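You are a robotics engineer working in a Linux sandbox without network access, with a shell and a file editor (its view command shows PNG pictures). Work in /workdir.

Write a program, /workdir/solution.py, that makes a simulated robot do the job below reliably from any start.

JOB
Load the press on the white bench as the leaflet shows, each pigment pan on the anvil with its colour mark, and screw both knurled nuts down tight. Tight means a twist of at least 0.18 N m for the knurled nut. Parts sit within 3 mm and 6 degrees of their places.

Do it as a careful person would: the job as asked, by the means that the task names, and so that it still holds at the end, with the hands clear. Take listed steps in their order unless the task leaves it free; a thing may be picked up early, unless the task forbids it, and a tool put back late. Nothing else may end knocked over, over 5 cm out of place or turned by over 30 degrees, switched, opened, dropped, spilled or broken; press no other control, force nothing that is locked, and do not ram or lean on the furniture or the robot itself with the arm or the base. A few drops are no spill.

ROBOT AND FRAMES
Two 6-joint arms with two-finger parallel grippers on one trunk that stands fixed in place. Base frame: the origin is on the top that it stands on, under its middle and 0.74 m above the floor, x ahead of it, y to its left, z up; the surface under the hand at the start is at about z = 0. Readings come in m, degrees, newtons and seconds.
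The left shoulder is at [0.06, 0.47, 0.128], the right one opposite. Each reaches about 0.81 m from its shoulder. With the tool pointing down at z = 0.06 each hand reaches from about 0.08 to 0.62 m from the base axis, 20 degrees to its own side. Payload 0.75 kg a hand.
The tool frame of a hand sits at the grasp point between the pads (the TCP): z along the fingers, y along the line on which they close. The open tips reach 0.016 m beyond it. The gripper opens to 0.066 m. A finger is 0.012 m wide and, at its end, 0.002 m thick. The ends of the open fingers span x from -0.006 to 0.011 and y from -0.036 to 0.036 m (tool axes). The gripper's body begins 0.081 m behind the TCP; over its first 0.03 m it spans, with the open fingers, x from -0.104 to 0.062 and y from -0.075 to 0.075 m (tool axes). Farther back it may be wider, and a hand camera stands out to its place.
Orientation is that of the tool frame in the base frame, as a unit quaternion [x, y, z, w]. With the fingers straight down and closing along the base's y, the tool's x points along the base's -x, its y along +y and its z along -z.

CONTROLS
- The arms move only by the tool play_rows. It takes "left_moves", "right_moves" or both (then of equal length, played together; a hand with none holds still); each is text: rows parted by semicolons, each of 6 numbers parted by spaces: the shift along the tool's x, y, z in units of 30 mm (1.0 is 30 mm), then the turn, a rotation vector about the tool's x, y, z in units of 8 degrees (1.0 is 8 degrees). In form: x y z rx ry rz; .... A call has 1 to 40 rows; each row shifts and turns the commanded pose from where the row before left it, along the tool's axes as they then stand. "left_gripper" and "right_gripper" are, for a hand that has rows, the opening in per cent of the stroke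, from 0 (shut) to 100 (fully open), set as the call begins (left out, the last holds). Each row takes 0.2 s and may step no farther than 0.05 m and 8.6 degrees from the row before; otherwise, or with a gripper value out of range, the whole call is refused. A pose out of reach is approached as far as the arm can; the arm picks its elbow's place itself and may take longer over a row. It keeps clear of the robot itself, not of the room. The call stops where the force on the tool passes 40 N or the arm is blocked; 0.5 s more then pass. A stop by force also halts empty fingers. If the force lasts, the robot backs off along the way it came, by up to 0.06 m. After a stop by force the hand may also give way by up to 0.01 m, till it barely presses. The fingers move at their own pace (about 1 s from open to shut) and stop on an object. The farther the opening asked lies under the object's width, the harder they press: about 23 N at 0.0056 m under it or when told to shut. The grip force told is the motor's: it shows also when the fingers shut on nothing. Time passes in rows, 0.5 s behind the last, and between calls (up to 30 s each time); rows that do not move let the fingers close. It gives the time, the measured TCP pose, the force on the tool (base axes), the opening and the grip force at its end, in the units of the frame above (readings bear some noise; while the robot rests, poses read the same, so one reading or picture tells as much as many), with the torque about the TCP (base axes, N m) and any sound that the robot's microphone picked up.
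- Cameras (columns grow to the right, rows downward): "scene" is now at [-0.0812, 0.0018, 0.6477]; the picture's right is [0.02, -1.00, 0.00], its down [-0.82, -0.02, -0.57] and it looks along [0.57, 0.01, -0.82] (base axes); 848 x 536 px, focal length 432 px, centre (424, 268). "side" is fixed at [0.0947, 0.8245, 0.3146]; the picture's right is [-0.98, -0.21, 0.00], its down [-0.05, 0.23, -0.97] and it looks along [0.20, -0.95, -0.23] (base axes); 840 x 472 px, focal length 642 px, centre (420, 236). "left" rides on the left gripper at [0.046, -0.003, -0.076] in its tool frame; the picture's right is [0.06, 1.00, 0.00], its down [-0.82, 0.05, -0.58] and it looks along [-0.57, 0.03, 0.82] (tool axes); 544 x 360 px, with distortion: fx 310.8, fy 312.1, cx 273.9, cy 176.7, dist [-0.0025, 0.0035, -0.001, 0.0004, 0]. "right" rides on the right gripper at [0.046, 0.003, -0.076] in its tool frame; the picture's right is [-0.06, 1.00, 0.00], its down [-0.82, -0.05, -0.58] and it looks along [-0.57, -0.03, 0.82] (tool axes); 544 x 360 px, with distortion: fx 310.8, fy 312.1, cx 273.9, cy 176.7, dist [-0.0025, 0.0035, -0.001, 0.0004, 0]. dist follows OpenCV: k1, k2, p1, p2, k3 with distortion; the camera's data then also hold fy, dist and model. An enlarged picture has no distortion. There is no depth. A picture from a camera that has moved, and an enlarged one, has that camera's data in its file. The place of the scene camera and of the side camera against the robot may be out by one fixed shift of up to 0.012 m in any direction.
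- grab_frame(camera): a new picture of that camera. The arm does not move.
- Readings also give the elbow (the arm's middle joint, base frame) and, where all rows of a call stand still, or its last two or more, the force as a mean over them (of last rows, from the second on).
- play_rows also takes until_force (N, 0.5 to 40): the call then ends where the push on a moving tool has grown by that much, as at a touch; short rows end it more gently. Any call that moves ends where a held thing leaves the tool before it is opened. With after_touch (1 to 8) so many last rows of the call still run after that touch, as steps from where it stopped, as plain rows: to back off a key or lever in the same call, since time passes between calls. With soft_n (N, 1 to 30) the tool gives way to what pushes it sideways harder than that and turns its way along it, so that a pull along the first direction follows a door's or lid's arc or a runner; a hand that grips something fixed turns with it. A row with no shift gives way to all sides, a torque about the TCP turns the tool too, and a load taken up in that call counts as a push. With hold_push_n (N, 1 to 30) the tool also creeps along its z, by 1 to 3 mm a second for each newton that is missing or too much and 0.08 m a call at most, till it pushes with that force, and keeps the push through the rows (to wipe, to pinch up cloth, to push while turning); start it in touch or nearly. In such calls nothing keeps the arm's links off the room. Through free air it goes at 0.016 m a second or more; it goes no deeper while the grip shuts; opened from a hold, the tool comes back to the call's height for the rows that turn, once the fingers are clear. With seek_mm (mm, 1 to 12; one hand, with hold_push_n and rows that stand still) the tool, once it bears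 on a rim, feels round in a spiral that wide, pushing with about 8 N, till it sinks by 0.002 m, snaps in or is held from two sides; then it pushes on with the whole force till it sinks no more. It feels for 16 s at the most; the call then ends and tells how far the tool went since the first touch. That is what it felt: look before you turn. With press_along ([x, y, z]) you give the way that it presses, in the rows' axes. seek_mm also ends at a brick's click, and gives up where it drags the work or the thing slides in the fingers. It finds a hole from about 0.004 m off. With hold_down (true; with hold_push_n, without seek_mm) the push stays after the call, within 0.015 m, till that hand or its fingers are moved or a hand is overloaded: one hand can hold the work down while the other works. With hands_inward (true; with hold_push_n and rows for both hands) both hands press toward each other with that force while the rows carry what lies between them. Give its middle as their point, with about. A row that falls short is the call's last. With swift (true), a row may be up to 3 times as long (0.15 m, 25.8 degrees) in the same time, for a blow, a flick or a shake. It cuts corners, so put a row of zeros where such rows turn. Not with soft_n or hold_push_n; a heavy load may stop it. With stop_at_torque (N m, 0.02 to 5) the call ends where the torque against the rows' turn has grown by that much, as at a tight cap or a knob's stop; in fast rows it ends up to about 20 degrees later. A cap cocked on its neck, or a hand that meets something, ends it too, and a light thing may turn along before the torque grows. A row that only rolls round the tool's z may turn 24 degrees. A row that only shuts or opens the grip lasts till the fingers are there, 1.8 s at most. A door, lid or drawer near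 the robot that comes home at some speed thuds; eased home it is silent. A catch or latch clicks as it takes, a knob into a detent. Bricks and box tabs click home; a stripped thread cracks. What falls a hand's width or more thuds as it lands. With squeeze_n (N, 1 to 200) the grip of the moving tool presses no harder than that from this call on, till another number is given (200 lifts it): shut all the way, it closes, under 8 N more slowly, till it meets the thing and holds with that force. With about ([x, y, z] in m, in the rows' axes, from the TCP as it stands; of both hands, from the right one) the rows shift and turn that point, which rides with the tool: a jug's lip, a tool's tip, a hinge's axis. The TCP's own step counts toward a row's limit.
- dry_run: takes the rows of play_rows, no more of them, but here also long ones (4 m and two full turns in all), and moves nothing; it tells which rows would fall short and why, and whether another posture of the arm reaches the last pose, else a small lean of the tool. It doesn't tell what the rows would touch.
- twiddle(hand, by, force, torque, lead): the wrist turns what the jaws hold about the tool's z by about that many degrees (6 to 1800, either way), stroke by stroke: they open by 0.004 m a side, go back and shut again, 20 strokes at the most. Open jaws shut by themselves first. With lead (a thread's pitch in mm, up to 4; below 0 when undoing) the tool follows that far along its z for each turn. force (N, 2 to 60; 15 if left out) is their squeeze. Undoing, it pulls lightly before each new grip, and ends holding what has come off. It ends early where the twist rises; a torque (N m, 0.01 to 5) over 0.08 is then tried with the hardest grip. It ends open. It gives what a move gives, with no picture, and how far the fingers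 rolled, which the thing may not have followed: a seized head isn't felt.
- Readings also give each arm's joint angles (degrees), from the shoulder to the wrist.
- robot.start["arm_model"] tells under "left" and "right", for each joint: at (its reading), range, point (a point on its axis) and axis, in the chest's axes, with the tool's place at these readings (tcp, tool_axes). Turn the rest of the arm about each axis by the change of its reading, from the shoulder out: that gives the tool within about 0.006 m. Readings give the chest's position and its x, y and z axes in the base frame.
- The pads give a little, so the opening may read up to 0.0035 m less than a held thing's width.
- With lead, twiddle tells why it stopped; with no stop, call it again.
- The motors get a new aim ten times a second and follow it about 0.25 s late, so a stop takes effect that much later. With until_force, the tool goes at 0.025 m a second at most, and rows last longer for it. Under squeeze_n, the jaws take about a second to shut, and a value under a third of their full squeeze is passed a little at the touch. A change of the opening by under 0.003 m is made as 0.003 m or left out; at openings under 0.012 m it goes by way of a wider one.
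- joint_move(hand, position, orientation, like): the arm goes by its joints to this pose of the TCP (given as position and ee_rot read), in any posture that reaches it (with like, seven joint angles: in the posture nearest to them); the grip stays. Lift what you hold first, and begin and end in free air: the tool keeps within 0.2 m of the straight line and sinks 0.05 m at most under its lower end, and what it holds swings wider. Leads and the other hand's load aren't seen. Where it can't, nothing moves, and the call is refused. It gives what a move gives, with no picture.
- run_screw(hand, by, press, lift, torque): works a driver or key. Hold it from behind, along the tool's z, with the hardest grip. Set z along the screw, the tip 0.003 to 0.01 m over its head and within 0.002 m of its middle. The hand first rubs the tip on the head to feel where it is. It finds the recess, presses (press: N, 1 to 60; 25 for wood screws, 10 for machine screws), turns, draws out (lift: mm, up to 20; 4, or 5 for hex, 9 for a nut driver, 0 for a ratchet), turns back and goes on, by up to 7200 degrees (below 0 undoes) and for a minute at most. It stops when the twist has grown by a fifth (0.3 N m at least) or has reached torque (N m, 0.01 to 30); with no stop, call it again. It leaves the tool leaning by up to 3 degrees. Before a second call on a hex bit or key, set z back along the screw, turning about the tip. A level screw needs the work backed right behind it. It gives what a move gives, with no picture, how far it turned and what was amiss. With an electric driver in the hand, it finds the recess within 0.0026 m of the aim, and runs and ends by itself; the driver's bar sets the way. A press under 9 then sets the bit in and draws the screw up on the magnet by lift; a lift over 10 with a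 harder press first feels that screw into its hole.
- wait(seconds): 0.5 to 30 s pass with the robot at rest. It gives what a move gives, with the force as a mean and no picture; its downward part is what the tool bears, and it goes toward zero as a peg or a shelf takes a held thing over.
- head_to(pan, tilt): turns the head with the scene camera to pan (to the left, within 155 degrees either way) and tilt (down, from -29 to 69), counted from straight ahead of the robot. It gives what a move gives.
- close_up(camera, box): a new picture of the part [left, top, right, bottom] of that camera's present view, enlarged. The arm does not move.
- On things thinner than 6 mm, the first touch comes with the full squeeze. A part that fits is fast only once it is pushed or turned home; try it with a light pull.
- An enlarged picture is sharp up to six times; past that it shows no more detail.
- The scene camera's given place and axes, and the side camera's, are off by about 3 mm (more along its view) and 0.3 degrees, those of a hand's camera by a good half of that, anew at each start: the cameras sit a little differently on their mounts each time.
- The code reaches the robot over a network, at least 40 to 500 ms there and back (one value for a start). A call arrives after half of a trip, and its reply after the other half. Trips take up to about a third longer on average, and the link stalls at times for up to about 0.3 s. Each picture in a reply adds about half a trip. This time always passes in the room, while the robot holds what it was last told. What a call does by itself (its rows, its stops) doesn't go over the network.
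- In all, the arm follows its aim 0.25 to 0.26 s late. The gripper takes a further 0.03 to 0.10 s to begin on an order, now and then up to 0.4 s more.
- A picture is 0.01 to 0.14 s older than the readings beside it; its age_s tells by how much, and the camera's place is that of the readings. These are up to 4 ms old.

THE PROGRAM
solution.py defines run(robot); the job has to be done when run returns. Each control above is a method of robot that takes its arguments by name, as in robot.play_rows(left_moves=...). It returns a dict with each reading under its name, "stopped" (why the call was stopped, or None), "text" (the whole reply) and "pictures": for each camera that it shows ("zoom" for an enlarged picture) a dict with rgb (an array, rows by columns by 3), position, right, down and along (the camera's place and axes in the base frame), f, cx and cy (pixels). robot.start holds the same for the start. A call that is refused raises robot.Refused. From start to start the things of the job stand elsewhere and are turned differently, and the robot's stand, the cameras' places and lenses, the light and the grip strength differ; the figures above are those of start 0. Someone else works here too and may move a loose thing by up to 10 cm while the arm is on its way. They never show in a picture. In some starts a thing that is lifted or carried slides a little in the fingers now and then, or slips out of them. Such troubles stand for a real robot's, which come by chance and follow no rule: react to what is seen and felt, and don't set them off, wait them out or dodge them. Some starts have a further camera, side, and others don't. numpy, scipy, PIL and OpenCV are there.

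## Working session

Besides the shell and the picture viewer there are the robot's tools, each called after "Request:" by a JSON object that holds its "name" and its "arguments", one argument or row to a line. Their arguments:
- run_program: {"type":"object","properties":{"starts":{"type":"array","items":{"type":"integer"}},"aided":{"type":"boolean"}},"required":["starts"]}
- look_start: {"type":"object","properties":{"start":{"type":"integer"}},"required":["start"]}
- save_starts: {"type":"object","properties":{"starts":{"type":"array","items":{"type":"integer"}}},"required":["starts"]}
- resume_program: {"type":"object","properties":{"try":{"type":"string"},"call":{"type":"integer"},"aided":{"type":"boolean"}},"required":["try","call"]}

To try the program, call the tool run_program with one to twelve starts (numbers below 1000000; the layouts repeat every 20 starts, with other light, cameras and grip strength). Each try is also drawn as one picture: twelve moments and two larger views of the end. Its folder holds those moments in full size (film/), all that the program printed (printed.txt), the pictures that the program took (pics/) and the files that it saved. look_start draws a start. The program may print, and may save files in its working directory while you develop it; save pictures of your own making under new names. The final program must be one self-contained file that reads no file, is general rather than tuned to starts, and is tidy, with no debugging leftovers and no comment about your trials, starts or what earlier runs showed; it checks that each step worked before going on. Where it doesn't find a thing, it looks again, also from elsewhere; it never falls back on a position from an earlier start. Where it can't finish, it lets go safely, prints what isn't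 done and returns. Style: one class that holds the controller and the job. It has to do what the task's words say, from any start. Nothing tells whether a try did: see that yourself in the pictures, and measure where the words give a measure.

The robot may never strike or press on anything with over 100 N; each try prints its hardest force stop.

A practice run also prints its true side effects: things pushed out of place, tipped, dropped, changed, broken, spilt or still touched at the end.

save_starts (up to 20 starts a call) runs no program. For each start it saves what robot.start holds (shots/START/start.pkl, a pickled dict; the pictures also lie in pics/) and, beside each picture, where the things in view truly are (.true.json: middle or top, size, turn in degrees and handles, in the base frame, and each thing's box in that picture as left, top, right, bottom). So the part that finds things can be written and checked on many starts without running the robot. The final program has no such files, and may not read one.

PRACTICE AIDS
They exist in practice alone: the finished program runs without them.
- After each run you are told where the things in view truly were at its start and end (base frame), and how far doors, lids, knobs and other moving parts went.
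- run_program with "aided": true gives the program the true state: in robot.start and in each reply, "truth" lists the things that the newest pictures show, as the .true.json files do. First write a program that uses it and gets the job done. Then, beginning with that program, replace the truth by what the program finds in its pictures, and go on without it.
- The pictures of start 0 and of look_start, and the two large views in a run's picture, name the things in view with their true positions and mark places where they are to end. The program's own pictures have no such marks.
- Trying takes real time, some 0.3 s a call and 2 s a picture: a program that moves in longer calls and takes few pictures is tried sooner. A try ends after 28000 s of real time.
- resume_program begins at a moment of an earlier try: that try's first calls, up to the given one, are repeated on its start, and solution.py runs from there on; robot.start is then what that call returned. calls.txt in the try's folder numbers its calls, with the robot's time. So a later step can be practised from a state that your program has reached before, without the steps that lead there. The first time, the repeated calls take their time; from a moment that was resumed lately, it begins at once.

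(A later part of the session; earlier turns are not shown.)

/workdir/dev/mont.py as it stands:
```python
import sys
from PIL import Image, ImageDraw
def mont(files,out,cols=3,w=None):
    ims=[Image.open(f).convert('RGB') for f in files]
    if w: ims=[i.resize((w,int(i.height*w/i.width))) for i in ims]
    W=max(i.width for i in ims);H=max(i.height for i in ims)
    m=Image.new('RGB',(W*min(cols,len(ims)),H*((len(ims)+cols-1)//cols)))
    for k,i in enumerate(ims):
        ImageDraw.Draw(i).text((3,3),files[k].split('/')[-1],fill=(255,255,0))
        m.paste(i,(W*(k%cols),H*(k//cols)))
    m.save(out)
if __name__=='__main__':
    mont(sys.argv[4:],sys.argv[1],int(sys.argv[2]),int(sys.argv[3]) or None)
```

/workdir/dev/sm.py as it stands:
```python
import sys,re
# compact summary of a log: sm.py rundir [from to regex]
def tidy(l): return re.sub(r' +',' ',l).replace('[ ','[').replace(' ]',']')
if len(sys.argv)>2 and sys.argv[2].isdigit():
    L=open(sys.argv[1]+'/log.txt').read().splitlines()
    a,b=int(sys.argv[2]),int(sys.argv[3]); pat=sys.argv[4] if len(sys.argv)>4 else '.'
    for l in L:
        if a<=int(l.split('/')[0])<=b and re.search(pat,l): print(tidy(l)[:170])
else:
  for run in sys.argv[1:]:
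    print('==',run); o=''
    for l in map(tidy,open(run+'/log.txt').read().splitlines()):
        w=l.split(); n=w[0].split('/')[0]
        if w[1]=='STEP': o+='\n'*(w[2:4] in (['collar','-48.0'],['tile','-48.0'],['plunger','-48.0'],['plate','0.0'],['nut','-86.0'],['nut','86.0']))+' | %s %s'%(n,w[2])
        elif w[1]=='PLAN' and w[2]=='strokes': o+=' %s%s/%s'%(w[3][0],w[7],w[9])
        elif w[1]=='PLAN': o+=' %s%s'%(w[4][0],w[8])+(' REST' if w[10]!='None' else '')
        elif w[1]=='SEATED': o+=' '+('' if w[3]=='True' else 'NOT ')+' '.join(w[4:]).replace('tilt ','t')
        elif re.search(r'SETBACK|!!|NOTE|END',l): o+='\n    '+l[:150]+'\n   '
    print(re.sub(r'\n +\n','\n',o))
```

```bash
cd /workdir; cat dev/p2_shapes.py; cat dev/p3_vision.py
```

```text
# ---------------------------------------------------------------- shapes
# A shape has edges to be matched in pictures and solids that hide things or can be hit.
# An edge sample is a row: point, tangent, outward direction, kind of contrast, weight as a part of
# the outline, weight on the near side (where an upper edge only parts two faces of one colour), and
# the number of the loose piece that it belongs to, if any.

ANY, BRIGHT, DARK, TINT = range(4)
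ANVILS, POSTS = (-48.0, 0.0, 48.0), (-86.0, 86.0)
BASE_TOP, ANVIL_TOP, SHOULDER_TOP, POST_TOP, MARK_Y = 14.0, 22.0, 48.0, 92.0, -28.0


def samples(points, tangents, outward, kind, weight):
    count = len(points)
    parts = [np.broadcast_to(np.array(a, float), (count, 3)) for a in (points, tangents, outward)]
    return np.hstack(parts + [np.tile(np.r_[kind, np.broadcast_to(weight, 2), 0], (count, 1))])


def ring(x, z, radius, count, kind=ANY, weight=1.0):
    angle = (np.arange(count) + 0.5) * 2 * np.pi / count
    out = np.c_[np.cos(angle), np.sin(angle), 0 * angle]
    return samples([x, 0, z] + radius * out, np.cross([0, 0, 1], out), out, kind, weight)


def line(start, end, count, outward, kind=ANY, weight=1.0):
    start, end = np.array(start, float), np.array(end, float)
    along = (np.arange(count)[:, None] + 1) / (count + 1)
    return samples(start + along * (end - start), (end - start) / norm(end - start), outward, kind, weight)


def outline(x, y, z, half, counts, kind=ANY, weight=1.0):
    a, b = half
    return np.vstack([line((x - a, y + s * b, z), (x + a, y + s * b, z), counts[0], (0, s, 0), kind, weight)
                      for s in (-1, 1)]
                     + [line((x + s * a, y - b, z), (x + s * a, y + b, z), counts[1], (s, 0, 0), kind, weight)
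                        for s in (-1, 1)])


def solid(x, low, high, size, holes=()):
    """An upright cylinder (size is a radius) or a box (size is two half widths), with bores."""
    return Record(x=x, low=low, high=high, size=size, holes=holes)


def shape(edges, walls, solids, height, radius, round_=True):
    return Record(edges=np.vstack(edges), walls=walls, solids=solids, height=height, radius=radius, round=round_)


def press_shape():
    edges = [outline(0, 0, BASE_TOP - 0.3, (104.8, 35.8), (36, 12), DARK, (1, 0.3)),
             outline(0, 0, 2.3, (104.8, 35.8), (18, 6), DARK, 0.3)]
    walls, solids = [], [solid(0, 2.3, BASE_TOP - 0.3, (104.8, 35.8))]
    for x in ANVILS:
        edges += [ring(x, ANVIL_TOP - 0.3, 12.9, 32, BRIGHT),
                  outline(x, MARK_Y, BASE_TOP, (14.05, 5.1), (8, 4), TINT)]
        solids.append(solid(x, BASE_TOP, ANVIL_TOP - 0.3, 12.9))
    for x in POSTS:
        edges += [ring(x, SHOULDER_TOP - 0.1, 7.95, 16, ANY, 0.6), ring(x, POST_TOP, 2.9, 10, ANY, 0.6)]
        walls += [(x, BASE_TOP + 4, SHOULDER_TOP, 8.0, 7, ANY), (x, SHOULDER_TOP, POST_TOP - 1.5, 3.93, 16, ANY)]
        solids += [solid(x, BASE_TOP, SHOULDER_TOP - 0.1, 8.0), solid(x, SHOULDER_TOP, POST_TOP - 0.8, 3.93)]
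    return shape(edges, walls, solids, POST_TOP, 111.0, False)


def plate_shape():
    edges = [outline(0, 0, 6, (100, 18), (50, 8), TINT, (1, 0.25)), outline(0, 0, 0, (100, 18), (50, 8), TINT, 0.75)]
    edges += [ring(x, 6, 6.8, 24) for x in ANVILS]
    edges += [ring(x, 18, r, 16) for x in POSTS for r in (9.5, 4.6)]
    solids = [solid(0, 0, 6, (100, 18), [(x, 6.8) for x in ANVILS] + [(x, 4.6) for x in POSTS])]
    solids += [solid(x, 6, 18, 9.5, [(x, 4.6)]) for x in POSTS]
    return shape(edges, [(x, 6, 18, 9.5, 2, ANY) for x in POSTS], solids, 18.0, 102.0, False)


def bar_shape():
    edges = [outline(0, 0, 9.9, (99.9, 11.9), (50, 10), ANY, (1, 0.25)), outline(0, 0, 0.2, (100, 12), (50, 10), ANY, 0.75)]
    edges += [ring(x, 9.9, 4.75, 24) for x in POSTS]
    return shape(edges, [], [solid(0, 0.2, 9.9, (100, 12), [(x, 4.75) for x in POSTS])], 10.0, 101.0, False)


SHAPES = {
    "press": press_shape(),
    "pan": shape([ring(0, 4, 12.2, 64, TINT), ring(0, 4, 13.0, 40, BRIGHT, 0.5)], [],
                 [solid(0, 0.5, 4, 13.0)], 4.0, 13.0),
    "collar": shape([ring(0, 21.4, 19, 56), ring(0, 22, 15.45, 36, ANY, 0.5), ring(0, 20.2, 13.6, 48),
                     ring(0, 0.5, 19, 32, ANY, 0.3), ring(0, 1.8, 13.6, 24, ANY, 0.3)],
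                    [(0, 1, 21, 19, 2, ANY)], [solid(0, 1.8, 20.2, 19, [(0, 13.6)])], 22.0, 19.0),
    "tile": shape([ring(0, 6.1, 12.5, 64, ANY, (1, 0)), ring(0, 0.9, 12.5, 64), ring(0, 7, 11.6, 48, ANY, 0.4)], [],
                  [solid(0, 0.9, 6.1, 12.5)], 7.0, 12.5),
    "plunger": shape([ring(0, 7.7, 12.6, 48), ring(0, 0.5, 12.6, 36, ANY, 0.7), ring(0, 33, 4.0, 20),
                      ring(0, 30.2, 6.1, 20, ANY, 0.5)], [(0, 10, 30, 6.0, 10, ANY)],
                     [solid(0, 0.5, 7.7, 12.5), solid(0, 7.7, 30.4, 6.0)], 33.0, 12.5),
    "plate": plate_shape(),
    "bar": bar_shape(),
    "nut": shape([ring(0, 15, 13.5, 56), ring(0, 15, 4.3, 32, DARK), ring(0, 5.5, 14.1, 48, ANY, 0.5)],
                 [(0, 6, 14, 14.1, 2, ANY)], [solid(0, 5.5, 14.2, 14.1, [(0, 4.3)]), solid(0, 0, 5.5, 7.6, [(0, 4.3)])],
                 15.0, 14.4),
}


def joined(body, other, x, z):
    """A shape with another one standing on it as a loose piece, less the rims of its close-fitting holes."""
    edges = other.edges * np.r_[np.ones(10), 0.6, 0.6, 0] + np.r_[x, 0, z, np.zeros(9), body.edges[:, 12].max() + 1]
    edges = edges[distance_to(edges[:, :3], [s for s in body.solids if s.high > z + 3]) > 1.2]
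    solids = [solid(x + s.x, z + s.low, z + s.high, s.size, [(x + at, r) for at, r in s.holes]) for s in other.solids]
    return shape([body.edges, edges], body.walls, body.solids + solids, body.height, body.radius, False)


def level_edges(body, eye):
    """The fixed edges of a shape, with the weights that they have from this side."""
    edges = body.edges.copy()
    near = ((eye - edges[:, :3]) * edges[:, 6:9]).sum(1) > 0
    edges[near, 10] = edges[near, 11]
    return edges[edges[:, 10] > 0]


def edges_seen_from(body, eye):
    """The fixed edges of a shape and the outlines of its round walls."""
    edges = [level_edges(body, eye)]
    for x, low, high, radius, count, kind in body.walls:
        towards = np.arctan2(eye[1], eye[0] - x)
        opening = np.arccos(min(1.0, radius / np.hypot(eye[0] - x, eye[1])))
        for angle in (towards - opening, towards + opening):
            out = np.array([np.cos(angle), np.sin(angle), 0])
            edges.append(line([x, 0, low] + radius * out, [x, 0, high] + radius * out, count, out, kind))
    return np.vstack(edges)


def hidden(points, eye, solids, slack):
    """Which points lie behind the solids, these being grown by slack."""
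    ray = eye - points
    ray[np.abs(ray) < 1e-9] = 1e-9

    def slab(axis, low, high):
        a, b = (low - points[:, axis]) / ray[:, axis], (high - points[:, axis]) / ray[:, axis]
        return np.minimum(a, b), np.maximum(a, b)

    def tube(x, radius):
        start = points[:, :2] - (x, 0)
        a, b = (ray[:, :2] ** 2).sum(1), (start * ray[:, :2]).sum(1)
        square = b * b - a * ((start ** 2).sum(1) - radius ** 2)
        root = np.sqrt(np.maximum(square, 0))
        return np.where(square > 0, (-b - root) / a, 9), np.where(square > 0, (root - b) / a, -9)

    result = np.zeros(len(points), bool)
    for part in solids:
        spans = [slab(2, part.low - slack, part.high + slack)]
        if np.isscalar(part.size):
            spans.append(tube(part.x, part.size + slack))
        else:
            a, b = np.add(part.size, slack)
            spans += [slab(0, part.x - a, part.x + a), slab(1, -b, b)]
        enter = np.maximum(np.max([s[0] for s in spans], 0), 0)
        leave = np.minimum(np.min([s[1] for s in spans], 0), 1)
        behind = leave > enter
        for x, radius in part.holes:
            a, b = tube(x, radius - slack)
            behind &= (a > enter) | (b < leave)
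        result |= behind
    return result


def distance_to(points, solids):
    """Distance from points to the nearest of the solids; bores count as filled."""
    best = np.full(points.shape[:-1], np.inf)
    for part in solids:
        x, y = points[..., 0] - part.x, points[..., 1]
        gaps = [np.maximum(part.low - points[..., 2], points[..., 2] - part.high)]
        if np.isscalar(part.size):
            gaps.append(np.hypot(x, y) - part.size)
        else:
            gaps += [np.abs(x) - part.size[0], np.abs(y) - part.size[1]]
        gaps = np.array(gaps)
        best = np.minimum(best, norm(np.maximum(gaps, 0), axis=0) + np.minimum(gaps.max(0), 0))
    return best


# The finger on the side of +y in the tool frame, y counted from its pad.
TIP_NEAR, TIP_FAR, TIP_Z = 8.4, -1.6, 16.3
TIP_MIDDLE = (TIP_NEAR + TIP_FAR) / 2
FINGER_EDGES = (((TIP_NEAR, 0.1, TIP_Z - 0.1), (TIP_FAR, 0.1, TIP_Z + 0.1), 10, (0, -1, 0)),
                ((TIP_FAR, 0.1, TIP_Z + 0.1), (-9.1, 0.1, -30.1), 24, (0, -1, 0)),
                ((TIP_NEAR, 1.5, TIP_Z - 0.1), (14.8, 15.2, -15.1), 24, (1, 1, 1)))
FINGER_HULLS = (((TIP_NEAR, 0, TIP_Z), (TIP_NEAR, 1.5, TIP_Z), (TIP_FAR, 0, TIP_Z), (19.5, 25, -38), (19.5, 0, -38),
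                 (-19, 3.6, -55), (-19, 45, -55), (19.5, 45, -55)),
                ((20, 0, -36), (20, 30, -36), (28, 0, -47), (28, 34, -47), (28, 0, -58), (28, 34, -58),
                 (0, 4, -58), (0, 34, -58)))


def on_finger(points, side, opening):
    return (np.array(points, float) + (0, opening / 2, 0)) * (1, side, 1)


def fingers_shape(opening):
    edges = [line(on_finger(a, side, opening), on_finger(b, side, opening), count, np.multiply(out, (1, side, 1)), DARK)
             for side in (-1, 1) for a, b, count, out in FINGER_EDGES]
    return shape(edges, [], [], TIP_Z, 40, False)


# ---------------------------------------------------------------- pictures

GAMMA = 2.2
PLAY = np.array([0.9, 0.9, 0.005, 0.12])


def make_view(picture):
    """A picture with its lens, its stated pose and the channels, linear in light, in which edges are sought."""
    rgb = np.asarray(picture["rgb"], np.float32)
    light = 255 * (rgb / 255) ** GAMMA
    r, g, b = cv2.split(light)
    tint = norm(rgb - rgb.mean(2, keepdims=True), axis=2) * 1.5
    channels = cv2.merge([(r + g + b) / 3, (r - b) / 2, (2 * g - r - b) / 3.5, tint])
    level = 255 * (cv2.GaussianBlur(channels[..., 0], (0, 0), 1.5) / 255) ** (1 / GAMMA) + 2
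    gain = cv2.merge([8 / np.sqrt(level) / (GAMMA * (level / 255) ** (GAMMA - 1))] * 3 + [8 / np.sqrt(level)])
    axes = np.array([picture["right"], picture["down"], picture["along"]], float).T
    return Record(rgb=rgb, channels=cv2.GaussianBlur(channels, (0, 0), 0.7), gain=gain, size=np.array(rgb.shape[1::-1]),
                  pose=rigid(Rotation.from_matrix(axes).as_matrix(), np.array(picture["position"]) * 1000),
                  focal=np.array([picture["f"], picture.get("fy", picture["f"])], float),
                  centre=np.array([picture["cx"], picture["cy"]]) - 0.5,
                  lens=np.array(picture.get("dist", np.zeros(5)), float), free=np.ones(rgb.shape[:2], np.uint8))


def project(view, points):
    """Pixels of points in the camera's frame."""
    flat = np.clip(points[..., :2] / np.maximum(points[..., 2:], 1.0), -4, 4)
    x, y = flat[..., :1], flat[..., 1:]
    k1, k2, p1, p2, k3 = view.lens
    r = np.minimum(x * x + y * y, 1.5)
    flat = flat * (1 + r * (k1 + r * (k2 + r * k3))) + np.concatenate(
        [2 * p1 * x * y + p2 * (r + 2 * x * x), p1 * (r + 2 * y * y) + 2 * p2 * x * y], -1)
    return flat * view.focal + view.centre


def lookup(image, pixels):
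    """Interpolated values of an image at a table of pixels."""
    pixels = np.asarray(pixels, np.float32)
    return cv2.remap(image, pixels[..., 0], pixels[..., 1], cv2.INTER_LINEAR, borderMode=cv2.BORDER_REPLICATE)


def in_sight(view, pixels):
    inside = (pixels > 2).all(-1) & (pixels < view.size - 3).all(-1)
    cells = np.clip(np.round(pixels), 0, view.size - 1).astype(int)
    return inside & (view.free[cells[..., 1], cells[..., 0]] > 0)


def mask_fingers(view, tool, opening):
    """Marks the pixels that the fingers cover; tool is their frame as the camera sees it."""
    for side in (-1, 1):
        for hull in FINGER_HULLS:
            pixels = project(view, apply(tool, on_finger(hull, side, opening)))
            cv2.fillConvexPoly(view.free, cv2.convexHull(np.round(pixels).astype(np.int32)), 0)
    rim = int(view.focal[0] * 0.006) + 2
    view.free = cv2.erode(view.free, cv2.getStructuringElement(cv2.MORPH_ELLIPSE, (2 * rim + 1, 2 * rim + 1)))


def shown(body, edges, pose, covers):
    """The edge samples that neither the shape itself nor its covers hide from the camera."""
    keep = ~hidden(edges[:, :3], inv(pose)[:3, 3], body.solids, -0.2)
    for other, other_pose in covers:
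        back = inv(other_pose)
        keep &= ~hidden(apply(back @ pose, edges[:, :3]), back[:3, 3], other.solids, 0.6)
    return edges[keep]


def traced(view, body, pose, covers=()):
    """The edge samples of a shape that should show, with their pixels and outward normals."""
    edges = shown(body, edges_seen_from(body, inv(pose)[:3, 3]), pose, covers)
    points = apply(pose, edges[:, :3])
    pixels = project(view, points)
    keep = (points[:, 2] > 15) & in_sight(view, pixels)
    edges, points, pixels = edges[keep], points[keep], pixels[keep]
    tangent = project(view, points + 0.05 * edges[:, 3:6] @ pose[:3, :3].T) - pixels
    outward = project(view, points + 0.05 * edges[:, 6:9] @ pose[:3, :3].T) - pixels
    normals = np.c_[-tangent[:, 1], tangent[:, 0]] / (norm(tangent, axis=1, keepdims=True) + 1e-9)
    normals *= np.where((normals * outward).sum(1, keepdims=True) < 0, -1, 1)
    return Record(points=edges[:, :3], pixels=pixels, normals=normals, kinds=edges[:, 9].astype(int),
                  weights=edges[:, 10], pieces=edges[:, 12], depth=float(np.median(points[:, 2])) if len(points) else 1.0)


def contrast(change, kind):
    """Strength of an edge of the given kind from the channels' change in the outward direction."""
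    if kind == ANY:
        return norm(change[..., :3], axis=-1)
    return np.maximum({BRIGHT: -change[..., 0], DARK: change[..., 0], TINT: -change[..., 3]}[kind], 0)


def edge_candidates(view, trace, reach):
    """Offsets and strengths of the four best edges along each sample's normal."""
    offsets = np.arange(-reach - 1, reach + 1.01, 0.5)
    across = trace.normals[:, ::-1] * (-1, 1)
    ray = trace.pixels[:, None] + offsets[:, None] * trace.normals[:, None]
    profile = sum(lookup(view.channels, ray + k * across[:, None]) for k in (-1.5, 0, 1.5)) / 3
    change, offsets = profile[:, 2:] - profile[:, :-2], offsets[1:-1]
    strength, weighted = np.zeros((2,) + change.shape[:2])
    gain = lookup(view.gain, ray[:, 1:-1])
    for kind in set(trace.kinds):
        rows = trace.kinds == kind
        strength[rows], weighted[rows] = contrast(change[rows], kind), contrast(change[rows] * gain[rows], kind)
    before, middle, after = strength[:, :-2], strength[:, 1:-1], strength[:, 2:]
    peak = (middle >= before) & (middle > after) & in_sight(view, ray[:, 2:-2])
    place = offsets[1:-1] + 0.25 * (before - after) / np.minimum(before - 2 * middle + after, -1e-6)
    middle = np.where(peak, weighted[:, 1:-1], 0)
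    best = np.argsort(-middle, axis=1)[:, :4]
    return np.take_along_axis(place, best, 1), np.take_along_axis(middle, best, 1)


def refine(view, body, start, prior, covariance, covers=(), blur=1.5):
    """Fits a shape to the edges, held loosely to the prior pose.

    Further unknowns let all edges lie a bit outward, and each loose piece shift, turn and swell by its play.
    """
    pieces = np.arange(body.edges[:, 12].max()) + 1
    pose, width, extras = start, None, np.zeros(1 + len(PLAY) * len(pieces))
    stiffness = np.diag(np.r_[np.zeros(7), np.tile(PLAY, len(pieces)) ** -2])
    stiffness[:6, :6] = inv(covariance)
    for _ in range(12):
        trace = traced(view, body, pose, covers)
        seen = trace.weights.sum()
        if seen < 10:
            return Record(pose=pose, information=np.zeros((6, 6)), score=0.0, seen=seen, surprise=0.0)
        scale = view.focal[0] / trace.depth
        finest = np.hypot(0.8, 0.09 * scale)
        last = width is not None and width <= 1.02 * finest
        width = max(finest, blur * scale if width is None else width * 0.62)
        points = apply(pose, trace.points)
        pull = trace.normals * view.focal / points[:, 2:]
        pull = np.c_[pull, -(pull * points[:, :2]).sum(1) / points[:, 2]] @ pose[:3, :3]
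        pull = np.c_[pull, np.cross(trace.points, pull), np.full(len(pull), scale)]
        jacobian = np.hstack([pull] + [pull[:, (0, 1, 5, 6)] * (trace.pieces == k)[:, None] for k in pieces])
        trace.pixels += trace.normals * (jacobian[:, 6:] @ extras)[:, None]
        offsets, strengths = edge_candidates(view, trace, np.ceil(2.5 * width + 1))
        presence = strengths ** 2 / (strengths ** 2 + 2.7 ** 2)
        noise = np.hypot(0.2, 0.04 * scale) * np.sqrt(max(1.0, seen / 16)) * max(1.0, width / 2.5)
        stiffness[6, 6] = np.hypot(0.3 / scale, 0.04) ** -2
        step, away = np.zeros(len(stiffness)), np.r_[step_of(inv(prior) @ pose), extras]
        for _ in range(4):
            misses = offsets - (jacobian @ step)[:, None]
            votes = presence * np.sqrt(strengths / (strengths + 12)) * np.exp(-0.5 * (misses / width) ** 2)
            votes *= (trace.weights * np.sqrt(votes.max(1)) / (votes.sum(1) + 0.03))[:, None]
            normal = jacobian.T @ (jacobian * votes.sum(1)[:, None]) / noise ** 2
            step += np.linalg.solve(normal + stiffness,
                                    jacobian.T @ (votes * misses).sum(1) / noise ** 2 - stiffness @ (away + step))
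        pose, extras = pose @ nudge(step[:6]), extras + step[6:]
        if last:
            break
    information = normal[:6, :6] - normal[:6, 6:] @ np.linalg.solve((normal + stiffness)[6:, 6:], normal[6:, :6])
    support = presence * (strengths / (strengths + 12)) ** 0.15 * np.exp(-0.5 * (misses / width) ** 2)
    away = np.r_[step_of(inv(prior) @ pose), 0, extras[1:]]
    return Record(pose=pose, information=information, score=trace.weights @ support.max(1) / seen, seen=seen,
                  surprise=away @ stiffness @ away)


def search(view, body, pose, radius, turns, count, covers=()):
    """The best supported poses of a shape that is slid and turned in its own plane, with their support."""
    cell = (1.0 if body.round else 1.6) * (1.0 if radius < 60 else 1.4)
    half, rim = int(radius / cell) + 1, int(body.radius / cell) + 2
    steps = np.arange(-half - rim, half + rim + 1) * cell
    grid = np.stack(np.meshgrid(steps, steps, [0.0]), -1)[:, :, 0]
    blur = 0.5 * cell * view.focal[0] / max(norm(pose[:3, 3]), 60)
    smooth, gains = cv2.GaussianBlur(view.channels, (0, 0), blur), 1 / cv2.GaussianBlur(1 / view.gain, (0, 0), 2 * blur)

    @cache
    def slopes(level):
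        points = apply(pose, grid + (0, 0, level))
        pixels = project(view, points)
        flat, visible = lookup(smooth, pixels), in_sight(view, pixels) & (points[..., 2] > 15)
        gain = lookup(gains, pixels) * visible[..., None]
        return [cv2.Sobel(flat, -1, *axis, scale=0.125) * gain for axis in ((1, 0), (0, 1))]

    @cache
    def support(level, kind, sector):
        (gx, gy), a, b = slopes(level), cos(sector * np.pi / 12), sin(sector * np.pi / 12)
        strength = np.maximum(contrast(a * gx + b * gy, kind) - 0.7 * contrast(a * gy - b * gx, ANY), 0)
        return strength / (strength + 6)

    edges = shown(body, level_edges(body, inv(pose)[:3, 3]), pose, covers)
    edges = edges[::max(1, len(edges) // 110)]
    best, best_turn = np.zeros((2, 2 * half + 1, 2 * half + 1), np.float32)
    for turn in turns:
        cells = np.round(apply(standing(yaw=turn), edges[:, :3])[:, :2] / cell).astype(int) + rim
        sectors = np.round((np.arctan2(edges[:, 7], edges[:, 6]) + turn) * 12 / np.pi).astype(int)
        votes = np.zeros_like(best)
        for (x, y), sector, (level, kind, weight) in zip(cells, sectors, edges[:, (2, 9, 10)].tolist()):
            layer = support(round(level), int(kind), sector % (12 if kind == ANY else 24))
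            votes += weight * layer[y:y + len(votes), x:x + len(votes)]
        votes = cv2.GaussianBlur(votes, (0, 0), 0.7) - 0.6 * cv2.GaussianBlur(votes, (0, 0), 4)
        best_turn[votes > best] = turn
        best = np.maximum(best, votes)
    peaks = np.argwhere((best >= cv2.dilate(best, np.ones((7, 7)))) & (best > 0))
    peaks = sorted(peaks, key=lambda p: -best[p[0], p[1]])[:count]
    return [(best[y, x], pose @ standing((x - half) * cell, (y - half) * cell, 0, best_turn[y, x])) for y, x in peaks]


def fit(view, body, pose, covariance, covers=()):
    """Pose of a shape in the camera's frame, given a guess and its covariance."""
    sigma = np.sqrt(np.diag(covariance))
    starts = []
    if not body.solids:
        starts = [pose @ standing(*np.multiply(way, sigma[:3])) for way in product((-1, 1), repeat=3)]
    elif sigma[:2].max() > 0.8:
        turns = (0,) if body.round or sigma[5] < 0.01 else np.linspace(-2, 2, 7) * sigma[5]
        for rise in (0,) if sigma[2] < 2.0 else (-1.5, 0, 1.5):
            starts += search(view, body, pose @ standing(z=rise * sigma[2]), 3.5 * sigma[:2].max() + 2, turns, 2, covers)
        starts = [start for _, start in sorted(starts, key=lambda item: -item[0])[:4]]
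    fits = [refine(view, body, start, pose, covariance, covers, 1.0 if body.round else 1.5) for start in [pose] + starts]
    best = max(fits, key=lambda f: f.score * f.seen ** 0.5 * np.exp(-f.surprise / 120))
    again = refine(view, body, best.pose, pose, covariance, covers, 0.5)
    return again if again.score > 0.97 * best.score else best


def doubt(view, body, pose):
    """Covariance of what blur, glare and the coarse shape add to a fitted pose."""
    distance = norm(pose[:3, 3]) + 1
    blur = 0.3 * distance / view.focal[0] + 0.02
    share = blur / min(body.radius, 40)
    ray = np.r_[pose[:3, 3] @ pose[:3, :3], 0, 0, 0]
    return spread(0.6 * blur, 0.6 * blur, (200 if body.round else 50) * share, 30 * share) + np.outer(ray, ray) * (1.6 * share) ** 2


def colour_at(view, pose, points):
    """Median colour of some points of a shape, and how much their brightness varies."""
    rgb = lookup(view.rgb, project(view, apply(pose, points))[None])[0]
    low, middle, high = np.percentile(rgb.sum(1), (10, 50, 90))
    return np.median(rgb, 0), (high - low) / (middle + 30)


def hue_of(colour):
    r, g, b = colour
    return np.arctan2(np.sqrt(3) * (g - b), 2 * r - g - b)


def shades(colour, mottle):
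    """The descriptions that suit a colour, which is given as a share of the bench's white."""
    strong, plain = colour.max() > 1.45 * colour.min() + 0.04, mottle < 0.33
    suits = {"tinted": strong and plain, "brass": strong and not plain and colour[2] < 0.5 * colour[1],
             "light": not strong and plain and colour.mean() > 0.3, "dark": not strong and colour.mean() < 0.36}
    return [name for name in suits if suits[name]]
```

```bash
cd /workdir; python3 dev/sm.py runs/027_start7 990 1040 'see|look|SETB|found|err' | head -60; python3 dev/sm.py runs/027_start6 450 470 'see|look|SETB|found|err'; cat dev/t3.py dev/t6.py dev/rp.py
```

```text
993/2045 see nut ok 0.55/71/1z [-0.1 0.1 0.7 0.2 0.5 -0.] sd [1.2 1.5 0.4 0.3 0.3 2.1]
994/2047 look press
995/2047 see press ok 0.55/94/9 [1.8 -0.6 -1.5 -0.6 -0.7 -0.3] sd [1.1 2.9 1.2 0.5 0.5 1.8]
995/2047 err [-4.3 -2.4 2.3 -0.5 2.5 2.9]
996/2047 see nut ok 0.50/71/3z [-0.7 0.4 1.1 0.5 0.8 0.] sd [0.4 0.4 4. 0.3 0.3 1.4]
997/2054 look press
998/2054 see press ok 0.44/51/4 [-0.2 0. 0.5 -0.3 0.3 -0.2] sd [1.6 1.9 0.8 0.2 0.2 0.7]
998/2054 err [-4.3 -1.2 2.4 -0.7 2.3 2.5]
1000/2056 see nut ok 0.56/84/0z [-0.6 0.7 0.1 -0.3 -0.2 -0.1] sd [2. 2.2 1.4 0.7 0.7 1.3]
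1011/2074 see nut ok 0.52/81/0z [0.4 0. 0.6 0.3 -0. 0.] sd [1.4 1.7 0.8 0.6 0.6 1.4]
1012/2075 look press
1013/2075 see press NO 0.32/31/11 [0.7 0.6 0.9 0.1 -0.5 0.6] sd [1.2 1.8 1.1 0.5 0.5 0.9]
1013/2075 see press NO 0.30/37/7 [-5.6 0.1 4.3 1.1 1. 2.9] sd [6.6 6.8 2.9 0.9 0.9 3.2]
1014/2075 see press NO 0.28/39/4 [-7.9 -8.9 -0.8 0.1 0.1 -0.7] sd [6.1 6.3 2.3 0.5 0.5 3.1]
1014/2075 SETBACK the press is not in sight
1021/2084 see press ok 0.45/338/5z [-0.9 -2. 3.6 -0.1 0.2 -0.1] sd [10.1 10.2 1.4 0.2 0.2 3.]
1021/2084 found [('press', [339, 74, 0], ())]
1022/2096 look press
1023/2096 see press ok 0.52/57/6 [0.5 0.1 0. -0.2 -0.1 0.] sd [0.9 0.9 0.8 0.2 0.2 0.3]
1023/2096 err [-4. -1.4 2.4 -0.8 2.3 2.5]
1025/2098 see nut ok 0.65/71/0z [-0.2 -0.2 0.1 -0.2 -0.3 0.] sd [1.6 1.9 1.1 0.7 0.7 1.3]
1035/2112 see nut ok 0.50/82/0z [0.2 0.5 0.3 0.2 -0.5 -0.1] sd [1.4 1.7 0.7 0.6 0.6 1.4]
1036/2114 look press
1037/2114 see press NO 0.32/31/2 [0.8 -1.9 1.2 -0.5 -0.4 -0.5] sd [1.5 1.9 1.1 0.5 0.5 0.9]
1037/2114 see press NO 0.36/35/29 [-12. -3.7 -10.7 1.2 3.2 0.5] sd [6.7 6.9 2.9 0.8 0.8 3.2]
1038/2114 see press NO 0.28/38/7 [-7.9 -9.2 -0.9 -0.3 -0.1 -0.3] sd [6.2 6.3 2.3 0.5 0.5 3.1]
1038/2114 SETBACK the press is not in sight
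451/913 look press
452/913 see press ok 0.78/20/2 [0.1 -0.2 0.2 0.1 -0. 0.2] sd [0.8 0.8 0.8 0.2 0.2 0.3]
452/913 err [-3. -3.5 -4.6 -4. -3.5 2.5]
453/913 see nut ok 0.55/103/1z [-1.6 -0.5 1.1 -0.2 0.9 -0.] sd [1.6 1.6 1.7 3. 3. 1.]
455/925 look press
456/925 see press NO 0.41/118/13 [0.4 2.7 0.5 1.2 -0.2 0.2] sd [2.1 2.1 1.4 0.5 0.5 0.5]
456/925 see press NO 0.41/118/12 [0.4 2.9 0.8 1.6 -0.2 0.] sd [6.7 6.9 3.1 0.8 0.8 3.1]
457/925 see press NO 0.39/119/10 [0.2 2.4 0.8 0.7 -0.3 0.4] sd [6.4 6.4 2.5 0.5 0.5 3.]
457/925 SETBACK the press is not in sight
464/935 see press ok 0.69/334/7z [-1. 0.4 -1.9 -0.3 0. 0.] sd [10.2 10.2 1.7 0.2 0.2 3.]
464/935 NOTE found [('press', [234, -5, 0], ())]
465/948 look press
466/948 see press ok 0.52/79/5 [1.1 1.3 0.6 0. -0.3 0.1] sd [1.9 2. 1.5 0.5 0.5 0.4]
466/948 see nut NO 0.30/18/282 [-5.6 311.6 147.9 -6.1 34.4 1.2] sd [1.7 1.1 2.5 0.5 0.5 3.]
466/948 err [-8.7 -4.5 -0.2 -1. -2.8 -2.5]
468/954 see nut ok 0.49/103/1z [0.6 1. 0.5 -0.5 0.9 -0.1] sd [2.5 2.7 1.8 0.8 0.8 1.3]
from rp import *
np.set_printoptions(precision=2, suppress=True, linewidth=200)
run=sys.argv[1]; ns=list(map(int,sys.argv[2:])); P=pictures(run); ims=[]
for o in pickle.load(open(run+'/obs.pkl','rb')):
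    if o['kind']=='press' and o['n'] in ns:
        v=view_of(P,o); cov=[(SHAPES[k],p) for k,p in o['covers']]; body=loaded(o['loaded'])
        f=fit(v,body,o['guess'],spread(2,2,1,1),cov)
        tool=o['world']@inv(f.pose)@o['tool']
        sd=dg(np.sqrt(np.diag(inv(f.information+np.eye(6)*1e-6))))
        print(o['n'],'%.2f/%d/%d'%(f.score,f.seen,f.surprise),'err',dg(twist_between(o['reading'],tool)),'sd',sd)
        u=traced(v,body,f.pose,cov).pixels; 
        v.rgb=(v.rgb/255)**.7*255
        im=draw(v,[(body,f.pose,cov)],3)
        ims.append(im[:900,max(0,int(np.median(u[:,0])*3)-230):][:,:460])
tile(ims,4,'/tmp/m.png')
from rp import *
np.set_printoptions(precision=1, suppress=True, linewidth=200)
run=sys.argv[1]; a,b=map(int,sys.argv[2:4]); P=pictures(run)
for o in pickle.load(open(run+'/obs.pkl','rb')):
    if o['kind']=='press' and a<=o['n']<=b and o['tool'] is not None and o['score']>.3:
        v=view_of(P,o); cov=[(SHAPES[k],p) for k,p in o['covers']]; body=loaded(o['loaded'])
        f=fit(v,body,o['guess'],o['cov']+doubt(v,body,o['guess']),cov)
        tool=o['world']@inv(f.pose)@o['tool']; old=o['world']@inv(o['pose'])@o['tool']
        print(o['n'],'%.2f/%d/%d'%(f.score,f.seen,f.surprise),str(dg(twist_between(o['reading'],tool))).replace('  ',' '),'old',str(dg(twist_between(o['reading'],old))).replace('  ',' '))
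# replay observations: rp.py RUN kind [from to [draw]]
from dv import *
def pictures(run):
    pics=[f[:-4] for f in sorted(glob.glob(run+'/pics/*.png')) if '/000_' not in f]
    calls=[int(l.split()[0]) for l in open(run+'/calls.txt') if 'grab_frame' in l or 'close_up' in l]
    return dict(zip(calls[::-1],pics[::-1]))
@cache
def loaded(n):
    b=SHAPES['press']
    for k,x in STEPS[:n]:
        if k not in ('tile','nut','tighten'): b=joined(b,SHAPES[k],x,PARTS[k].seat)
    return b
def view_of(P,o):
    v=make_view(load(P[o['n']]))
    if o['tool'] is not None and o['kind']!='fingers': mask_fingers(v,o['tool'],o['opening'])
    return v
if __name__=='__main__':
    run,kind=sys.argv[1:3]; a,b=(int(sys.argv[3]),int(sys.argv[4])) if len(sys.argv)>3 else (0,9999)
    P=pictures(run); ims=[]
    for o in pickle.load(open(run+'/obs.pkl','rb')):
        if o['kind']==kind and a<=o['n']<=b and o['tool'] is not None and o['score']>0.2:
            v=view_of(P,o); cov=[(SHAPES[k],p) for k,p in o['covers']]
            body=loaded(o['loaded']) if kind=='press' else SHAPES[kind]; f=fit(v,body,o['guess'],o['cov'],cov)
            print(o['n'],'z' if v.focal[0]>450 else 'w','held' if o['held'] else '','%.2f->%.2f/%d/%.0f'%(o['score'],f.score,f.seen,f.surprise),dg(step_of(inv(o['guess'])@f.pose)).round(1),'old',dg(step_of(inv(o['guess'])@o['pose'])).round(1))
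            ims.append(draw(v,[(body,f.pose,cov)],1.1,str(o['n'])))
    if len(sys.argv)>5: tile(ims[-6:],3,'/tmp/m.png')
```

```bash
cd /workdir; python3 dev/mont.py /tmp/m.png 2 800 runs/027_start7/o1013.jpg runs/027_start7/o0998.jpg runs/027_start6/o0456.jpg runs/027_start6/o0452.jpg; python3 dev/sm.py runs/027_start13 655 745 'see press|look|SETB|found|err|held|ap |settle|insert|sight' | cut -c1-150 | head -90
```

```text
655/1383 ap z123.1 miss [2.6 2.8 4.4 0.3 -0.3 -0.2] bias [0. 0. 0. 0. 0. 0.] F [-1.8 -2. 3.] w26.7 post [35. 74. 0.]
656/1385 ap z123.1 miss [0.4 -0.5 -1.4 0.1 -0.4 -0.] bias [2.2 2.4 4. 0.3 -0.2 -0.2] F [1.6 0.9 4.8] w26.7 post [32. 76. 0.]
656/1385 look press
657/1385 see press ok 0.83/35/2 [0.3 -1. -0.6 -0.1 -0.2 -0.3] sd [1.8 1.8 1.2 0.4 0.4 0.4]
657/1385 err [-8.4 -3.1 -1. -1.3 -0.5 3.6]
658/1385 see press ok 0.78/36/3z [-0.5 0.3 0.5 0.2 0.2 0.] sd [0.8 0.7 1. 0.3 0.3 0.3]
658/1385 insert
658/1385 settle 1.0 1.2 4.0
659/1389 ap z117.1 miss [0.1 -0.1 -0.7 0.2 -0.1 -0.1] bias [2.2 2.4 4. 0.3 -0.2 -0.2] F [-0.9 -0.7 2.5] w26.7 post [41. 71. 1.]
660/1389 held [-2.9 -0.2 0.8 -0.1 16.4 0.]
660/1389 look press
661/1389 see press ok 0.79/24/2 [-0. -0.4 0. -0.1 0.2 -0.1] sd [0.6 0.7 0.8 0.2 0.3 0.2]
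661/1389 err [-8.5 -2.8 -1.1 -1.4 -0.8 3.6]
661/1389 settle 0.45 1.2 2.0
662/1392 ap z115.6 miss [-0.5 -0.1 -1.2 -0.3 0.2 0.] bias [2.2 2.4 4. 0.3 -0.2 -0.2] F [2.1 1.8 4.6] w26.7 post [42. 70. 0.]
663/1394 ap z115.6 miss [0.8 -0.5 -0.9 0.1 -0.1 -0.1] bias [1.8 2.4 2.9 0.1 -0. -0.1] F [2.3 2.4 5.8] w26.7 post [41. 71. 0.]
664/1397 ap z115.6 miss [1.6 0.4 2.5 0.8 -0.7 -0.1] bias [2.3 2.1 2.3 0.1 -0.1 -0.2] F [-8.5 -8.2 -0.1] w26.7 post [41. 72. 1.]
665/1399 ap z115.6 miss [0.6 -0.6 0.3 -0.3 -0. 0.] bias [2.9 2.1 3.3 0.4 -0.4 -0.2] F [3.4 2.8 4.8] w26.7 post [42. 70. 0.]
666/1401 ap z115.6 miss [0.5 -1. -0.2 -0.3 0.2 0.] bias [3.1 1.9 3.4 0.3 -0.4 -0.2] F [0.4 -0.7 3.] w26.7 post [42. 70. 0.]
667/1404 ap z115.6 miss [-0.9 0. -1.4 -0.2 0.1 0.] bias [3.3 1.6 3.4 0.2 -0.3 -0.2] F [1.7 2. 4.5] w26.7 post [41. 71. 1.]
668/1406 ap z115.6 miss [1.1 0.7 2.4 0.5 -0.4 0.1] bias [3. 1.6 2.9 0.2 -0.3 -0.2] F [-4.4 -4.8 1.8] w26.7 post [41. 71. 0.]
669/1408 ap z115.6 miss [-0.1 0.7 -0.1 0.3 -0.3 0.1] bias [3.3 1.8 3.7 0.3 -0.5 -0.2] F [-1.1 -0.9 3.2] w26.7 post [41. 71. 0.]
670/1411 ap z115.6 miss [-0.4 -0.7 0.7 0.1 0. 0.1] bias [3.3 2.1 3.7 0.4 -0.6 -0.2] F [3.6 4.5 4.6] w26.7 post [41. 71. 0.]
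671/1413 ap z115.6 miss [1.2 0.4 1.9 0.4 -0.2 -0.1] bias [3.1 1.8 3.9 0.5 -0.6 -0.1] F [-6.3 -6.9 -0.3] w26.7 post [42. 71. 0.]
671/1413 SETBACK the right hand does not come to its place
672/1415 sight
674/1418 held [-2.9 -0.2 0.9 -0.1 16.4 0.]
674/1418 look press
675/1418 see press ok 0.80/72/5 [0.3 0.4 -0.7 0.4 0.4 0.2] sd [2.1 2. 0.8 0.3 0.3 1.]
675/1418 err [-8.4 -3.7 -1. -1.7 -0.9 3.6]
675/1418 settle 3 2.5
676/1422 ap z123.1 miss [1.8 1.3 2.4 0.2 -0.2 -0.2] bias [0. 0. 0. 0. 0. 0.] F [3.7 3.5 4.7] w26.7 post [34. 75. 1.]
676/1422 look press
677/1422 see press ok 0.80/36/2 [0.2 0.1 -0.2 -0.1 -0.1 -0.2] sd [0.8 0.8 0.8 0.2 0.2 0.4]
677/1422 err [-8.4 -2.9 -1.1 -1.4 -0.7 3.6]
678/1422 see press ok 0.78/36/4z [-0.4 0.4 0.4 0.2 0.2 0.] sd [0.6 0.6 0.7 0.2 0.2 0.3]
678/1422 insert
678/1422 settle 1.0 1.2 4.0
679/1426 ap z117.1 miss [2.3 0.6 1.6 0.1 -0.3 -0.1] bias [0. 0. 0. 0. 0. 0.] F [0.8 0.7 4.5] w26.7 post [42. 71. 1.]
680/1428 ap z117.1 miss [-0.3 0.6 1.4 0.3 0.1 -0.] bias [2. 0.5 1.4 0.1 -0.2 -0.1] F [2.9 3.1 4.1] w26.7 post [41. 71. 1.]
681/1431 ap z117.1 miss [-0.4 0.3 -0.3 -0.2 -0. 0.] bias [1.8 0.8 2.3 0.3 -0.2 -0.1] F [-1.6 -2.6 3.1] w26.7 post [42. 71. 1.]
682/1431 held [-2.9 -0.2 0.9 -0.1 16.4 0.]
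682/1431 look press
683/1431 see press ok 0.78/24/1 [-0.1 -0.1 -0.1 -0. 0.1 -0.1] sd [0.6 0.6 0.7 0.2 0.2 0.2]
683/1431 err [-8.4 -2.8 -1.2 -1.5 -0.9 3.6]
683/1431 settle 0.45 1.2 2.0
684/1433 ap z115.7 miss [0.7 0.9 1.4 0.3 -0.3 0.1] bias [1.8 0.8 2.3 0.3 -0.2 -0.1] F [-4.9 -5.2 0.8] w26.7 post [41. 71. 1.]
685/1436 ap z115.7 miss [-0.3 -1. -1.5 -0.5 0.3 -0.] bias [2.3 1.5 3.6 0.6 -0.4 -0.1] F [1.8 1.5 4.3] w26.7 post [42. 70. 1.]
686/1438 ap z115.7 miss [-0.8 -0.8 -0.8 -0.2 -0.1 -0.] bias [2.2 1. 2.6 0.3 -0.3 -0.1] F [-2.8 -1.2 3.1] w26.7 post [41. 71. 1.]
687/1440 ap z115.7 miss [-0.6 0.3 -1.5 0.1 0.1 0.] bias [1.8 0.7 2.3 0.2 -0.3 -0.1] F [1.7 1.2 4.7] w26.7 post [41. 71. 1.]
688/1443 ap z115.7 miss [0.9 0.8 1.9 0.5 -0.3 -0.] bias [1.7 0.8 1.8 0.3 -0.3 -0.1] F [-4.3 -5.3 1.3] w26.7 post [41. 71. 1.]
689/1445 ap z115.7 miss [-0.7 0.1 -0.9 -0.2 0. 0.1] bias [2. 1. 2.5 0.4 -0.3 -0.1] F [0.6 1.8 3.3] w26.7 post [42. 70. 1.]
690/1448 ap z115.7 miss [-0.7 -0.1 -0.4 -0.1 0.1 0.2] bias [1.7 1. 2.2 0.3 -0.3 -0.] F [-1.3 -0.5 3.4] w26.7 post [41. 71. 0.]
691/1450 ap z115.7 miss [-0.1 0.4 0.9 0. 0. 0.] bias [1.5 1. 2.1 0.3 -0.3 0.] F [2. 1.6 3.8] w26.7 post [42. 70. 1.]
697/1458 look press
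698/1458 see press NO 0.73/12/1 [-0.1 -0.2 -0.5 -0. 0. -0.1] sd [0.8 0.8 0.7 0.2 0.2 0.4]
698/1458 see press NO 0.60/16/9 [7.5 0.8 -3.6 -0.3 -1.8 -0.8] sd [6.4 6.5 2.8 0.7 0.7 3.1]
699/1458 see press NO 0.79/12/1 [-0.4 0. -0.4 -0.1 0. -0.] sd [6.1 6.1 2.1 0.2 0.2 3.]
699/1458 SETBACK the press is not in sight
706/1467 see press ok 0.64/278/7z [-0.1 0. 0.2 -0.1 0.2 0.] sd [10.2 10.2 1.2 0.2 0.2 3.]
706/1467 NOTE found [('press', [368, -43, 0], ())]
707/1479 look nut
708/1479 err [-8.3 -2.8 -1.3 -1.5 -0.9 3.6]
708/1479 settle 1.5 2.0
709/1482 ap z124.7 miss [0.7 0.8 0.7 0.3 -0.1 -0.] bias [0. 0. 0. 0. 0. 0.] F [2.6 3. 4.9] w39.1 post [53. 60. 0.]
710/1482 settle 1.1 1.1
711/1485 ap z106.4 miss [2.2 1. 2. 0.5 -0.4 0.] bias [0. 0. 0. 0. 0. 0.] F [-2. -1.7 3.1] w39.1 post [56. 56. 1.]
712/1487 ap z106.4 miss [0. -0.8 -1.7 -0.2 0.2 0.] bias [1.9 0.8 1.8 0.4 -0.4 0.] F [1.5 2.5 4.6] w39.1 post [56. 55. 1.]
713/1490 ap z106.4 miss [0.3 -0.1 -0.1 0. -0.1 -0.] bias [1.9 0.3 0.7 0.3 -0.2 0.1] F [0.6 0.9 3.8] w39.1 post [55. 55. 1.]
715/1493 sight
717/1496 held [-4.3 -0.2 3.1 -0.2 23. 0.1]
717/1496 look press
718/1496 see press ok 0.76/59/15 [-0.8 -0.5 -0.9 0.6 0.8 -0.7] sd [1.1 1.1 0.9 0.3 0.3 0.3]
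718/1496 err [-8.5 -2.6 -0.8 -1.9 -1.3 3.8]
718/1496 settle 3 2.5
719/1500 ap z124.3 miss [2. 0.8 3.1 0.5 -0.5 0.1] bias [0. 0. 0. 0. 0. 0.] F [-4.8 -4.7 1.8] w26.0 post [45. 63. -0.]
720/1503 ap z124.3 miss [-1.6 0.5 -1.9 -0.1 0. -0.2] bias [1.6 0.6 2.7 0.4 -0.4 0.1] F [-1.1 0.7 4.5] w26.0 post [45. 63. 1.]
720/1503 look press
721/1503 see press ok 0.82/24/2 [0.4 0.1 -0.8 0.3 -0. -0.2] sd [1.1 1.1 0.9 0.3 0.3 0.3]
721/1503 err [-8.6 -1.5 -0.9 -1.6 -0.9 3.9]
722/1503 see press ok 0.84/30/4z [-0.9 -0. 1. 0.3 0.2 -0.1] sd [0.8 0.7 0.8 0.3 0.3 0.3]
722/1503 insert
722/1503 settle 1.0 1.2 4.0
723/1507 ap z118.3 miss [-0.8 0. -0.9 -0.2 0.4 0.] bias [1.6 0.6 2.7 0.4 -0.4 0.1] F [-0.3 -1.5 3.3] w26.0 post [54. 57. 0.]
724/1507 held [-4.4 -0.2 3.3 -0.3 22.8 0.1]
724/1507 look press
725/1507 see press ok 0.72/26/2 [0.3 0.2 -0.2 -0.1 -0.2 -0.2] sd [0.7 0.7 0.7 0.2 0.2 0.2]
725/1507 err [-8.2 -1. -1.3 -1.8 -1. 4.]
725/1507 settle 0.45 1.2 2.0
726/1510 ap z117.0 miss [0.1 -0. 2.7 -0. -0.1 -0.] bias [1.6 0.6 2.7 0.4 -0.4 0.1] F [-7.1 -6.6 -0.5] w26.0 post [54. 58. -0.]
```

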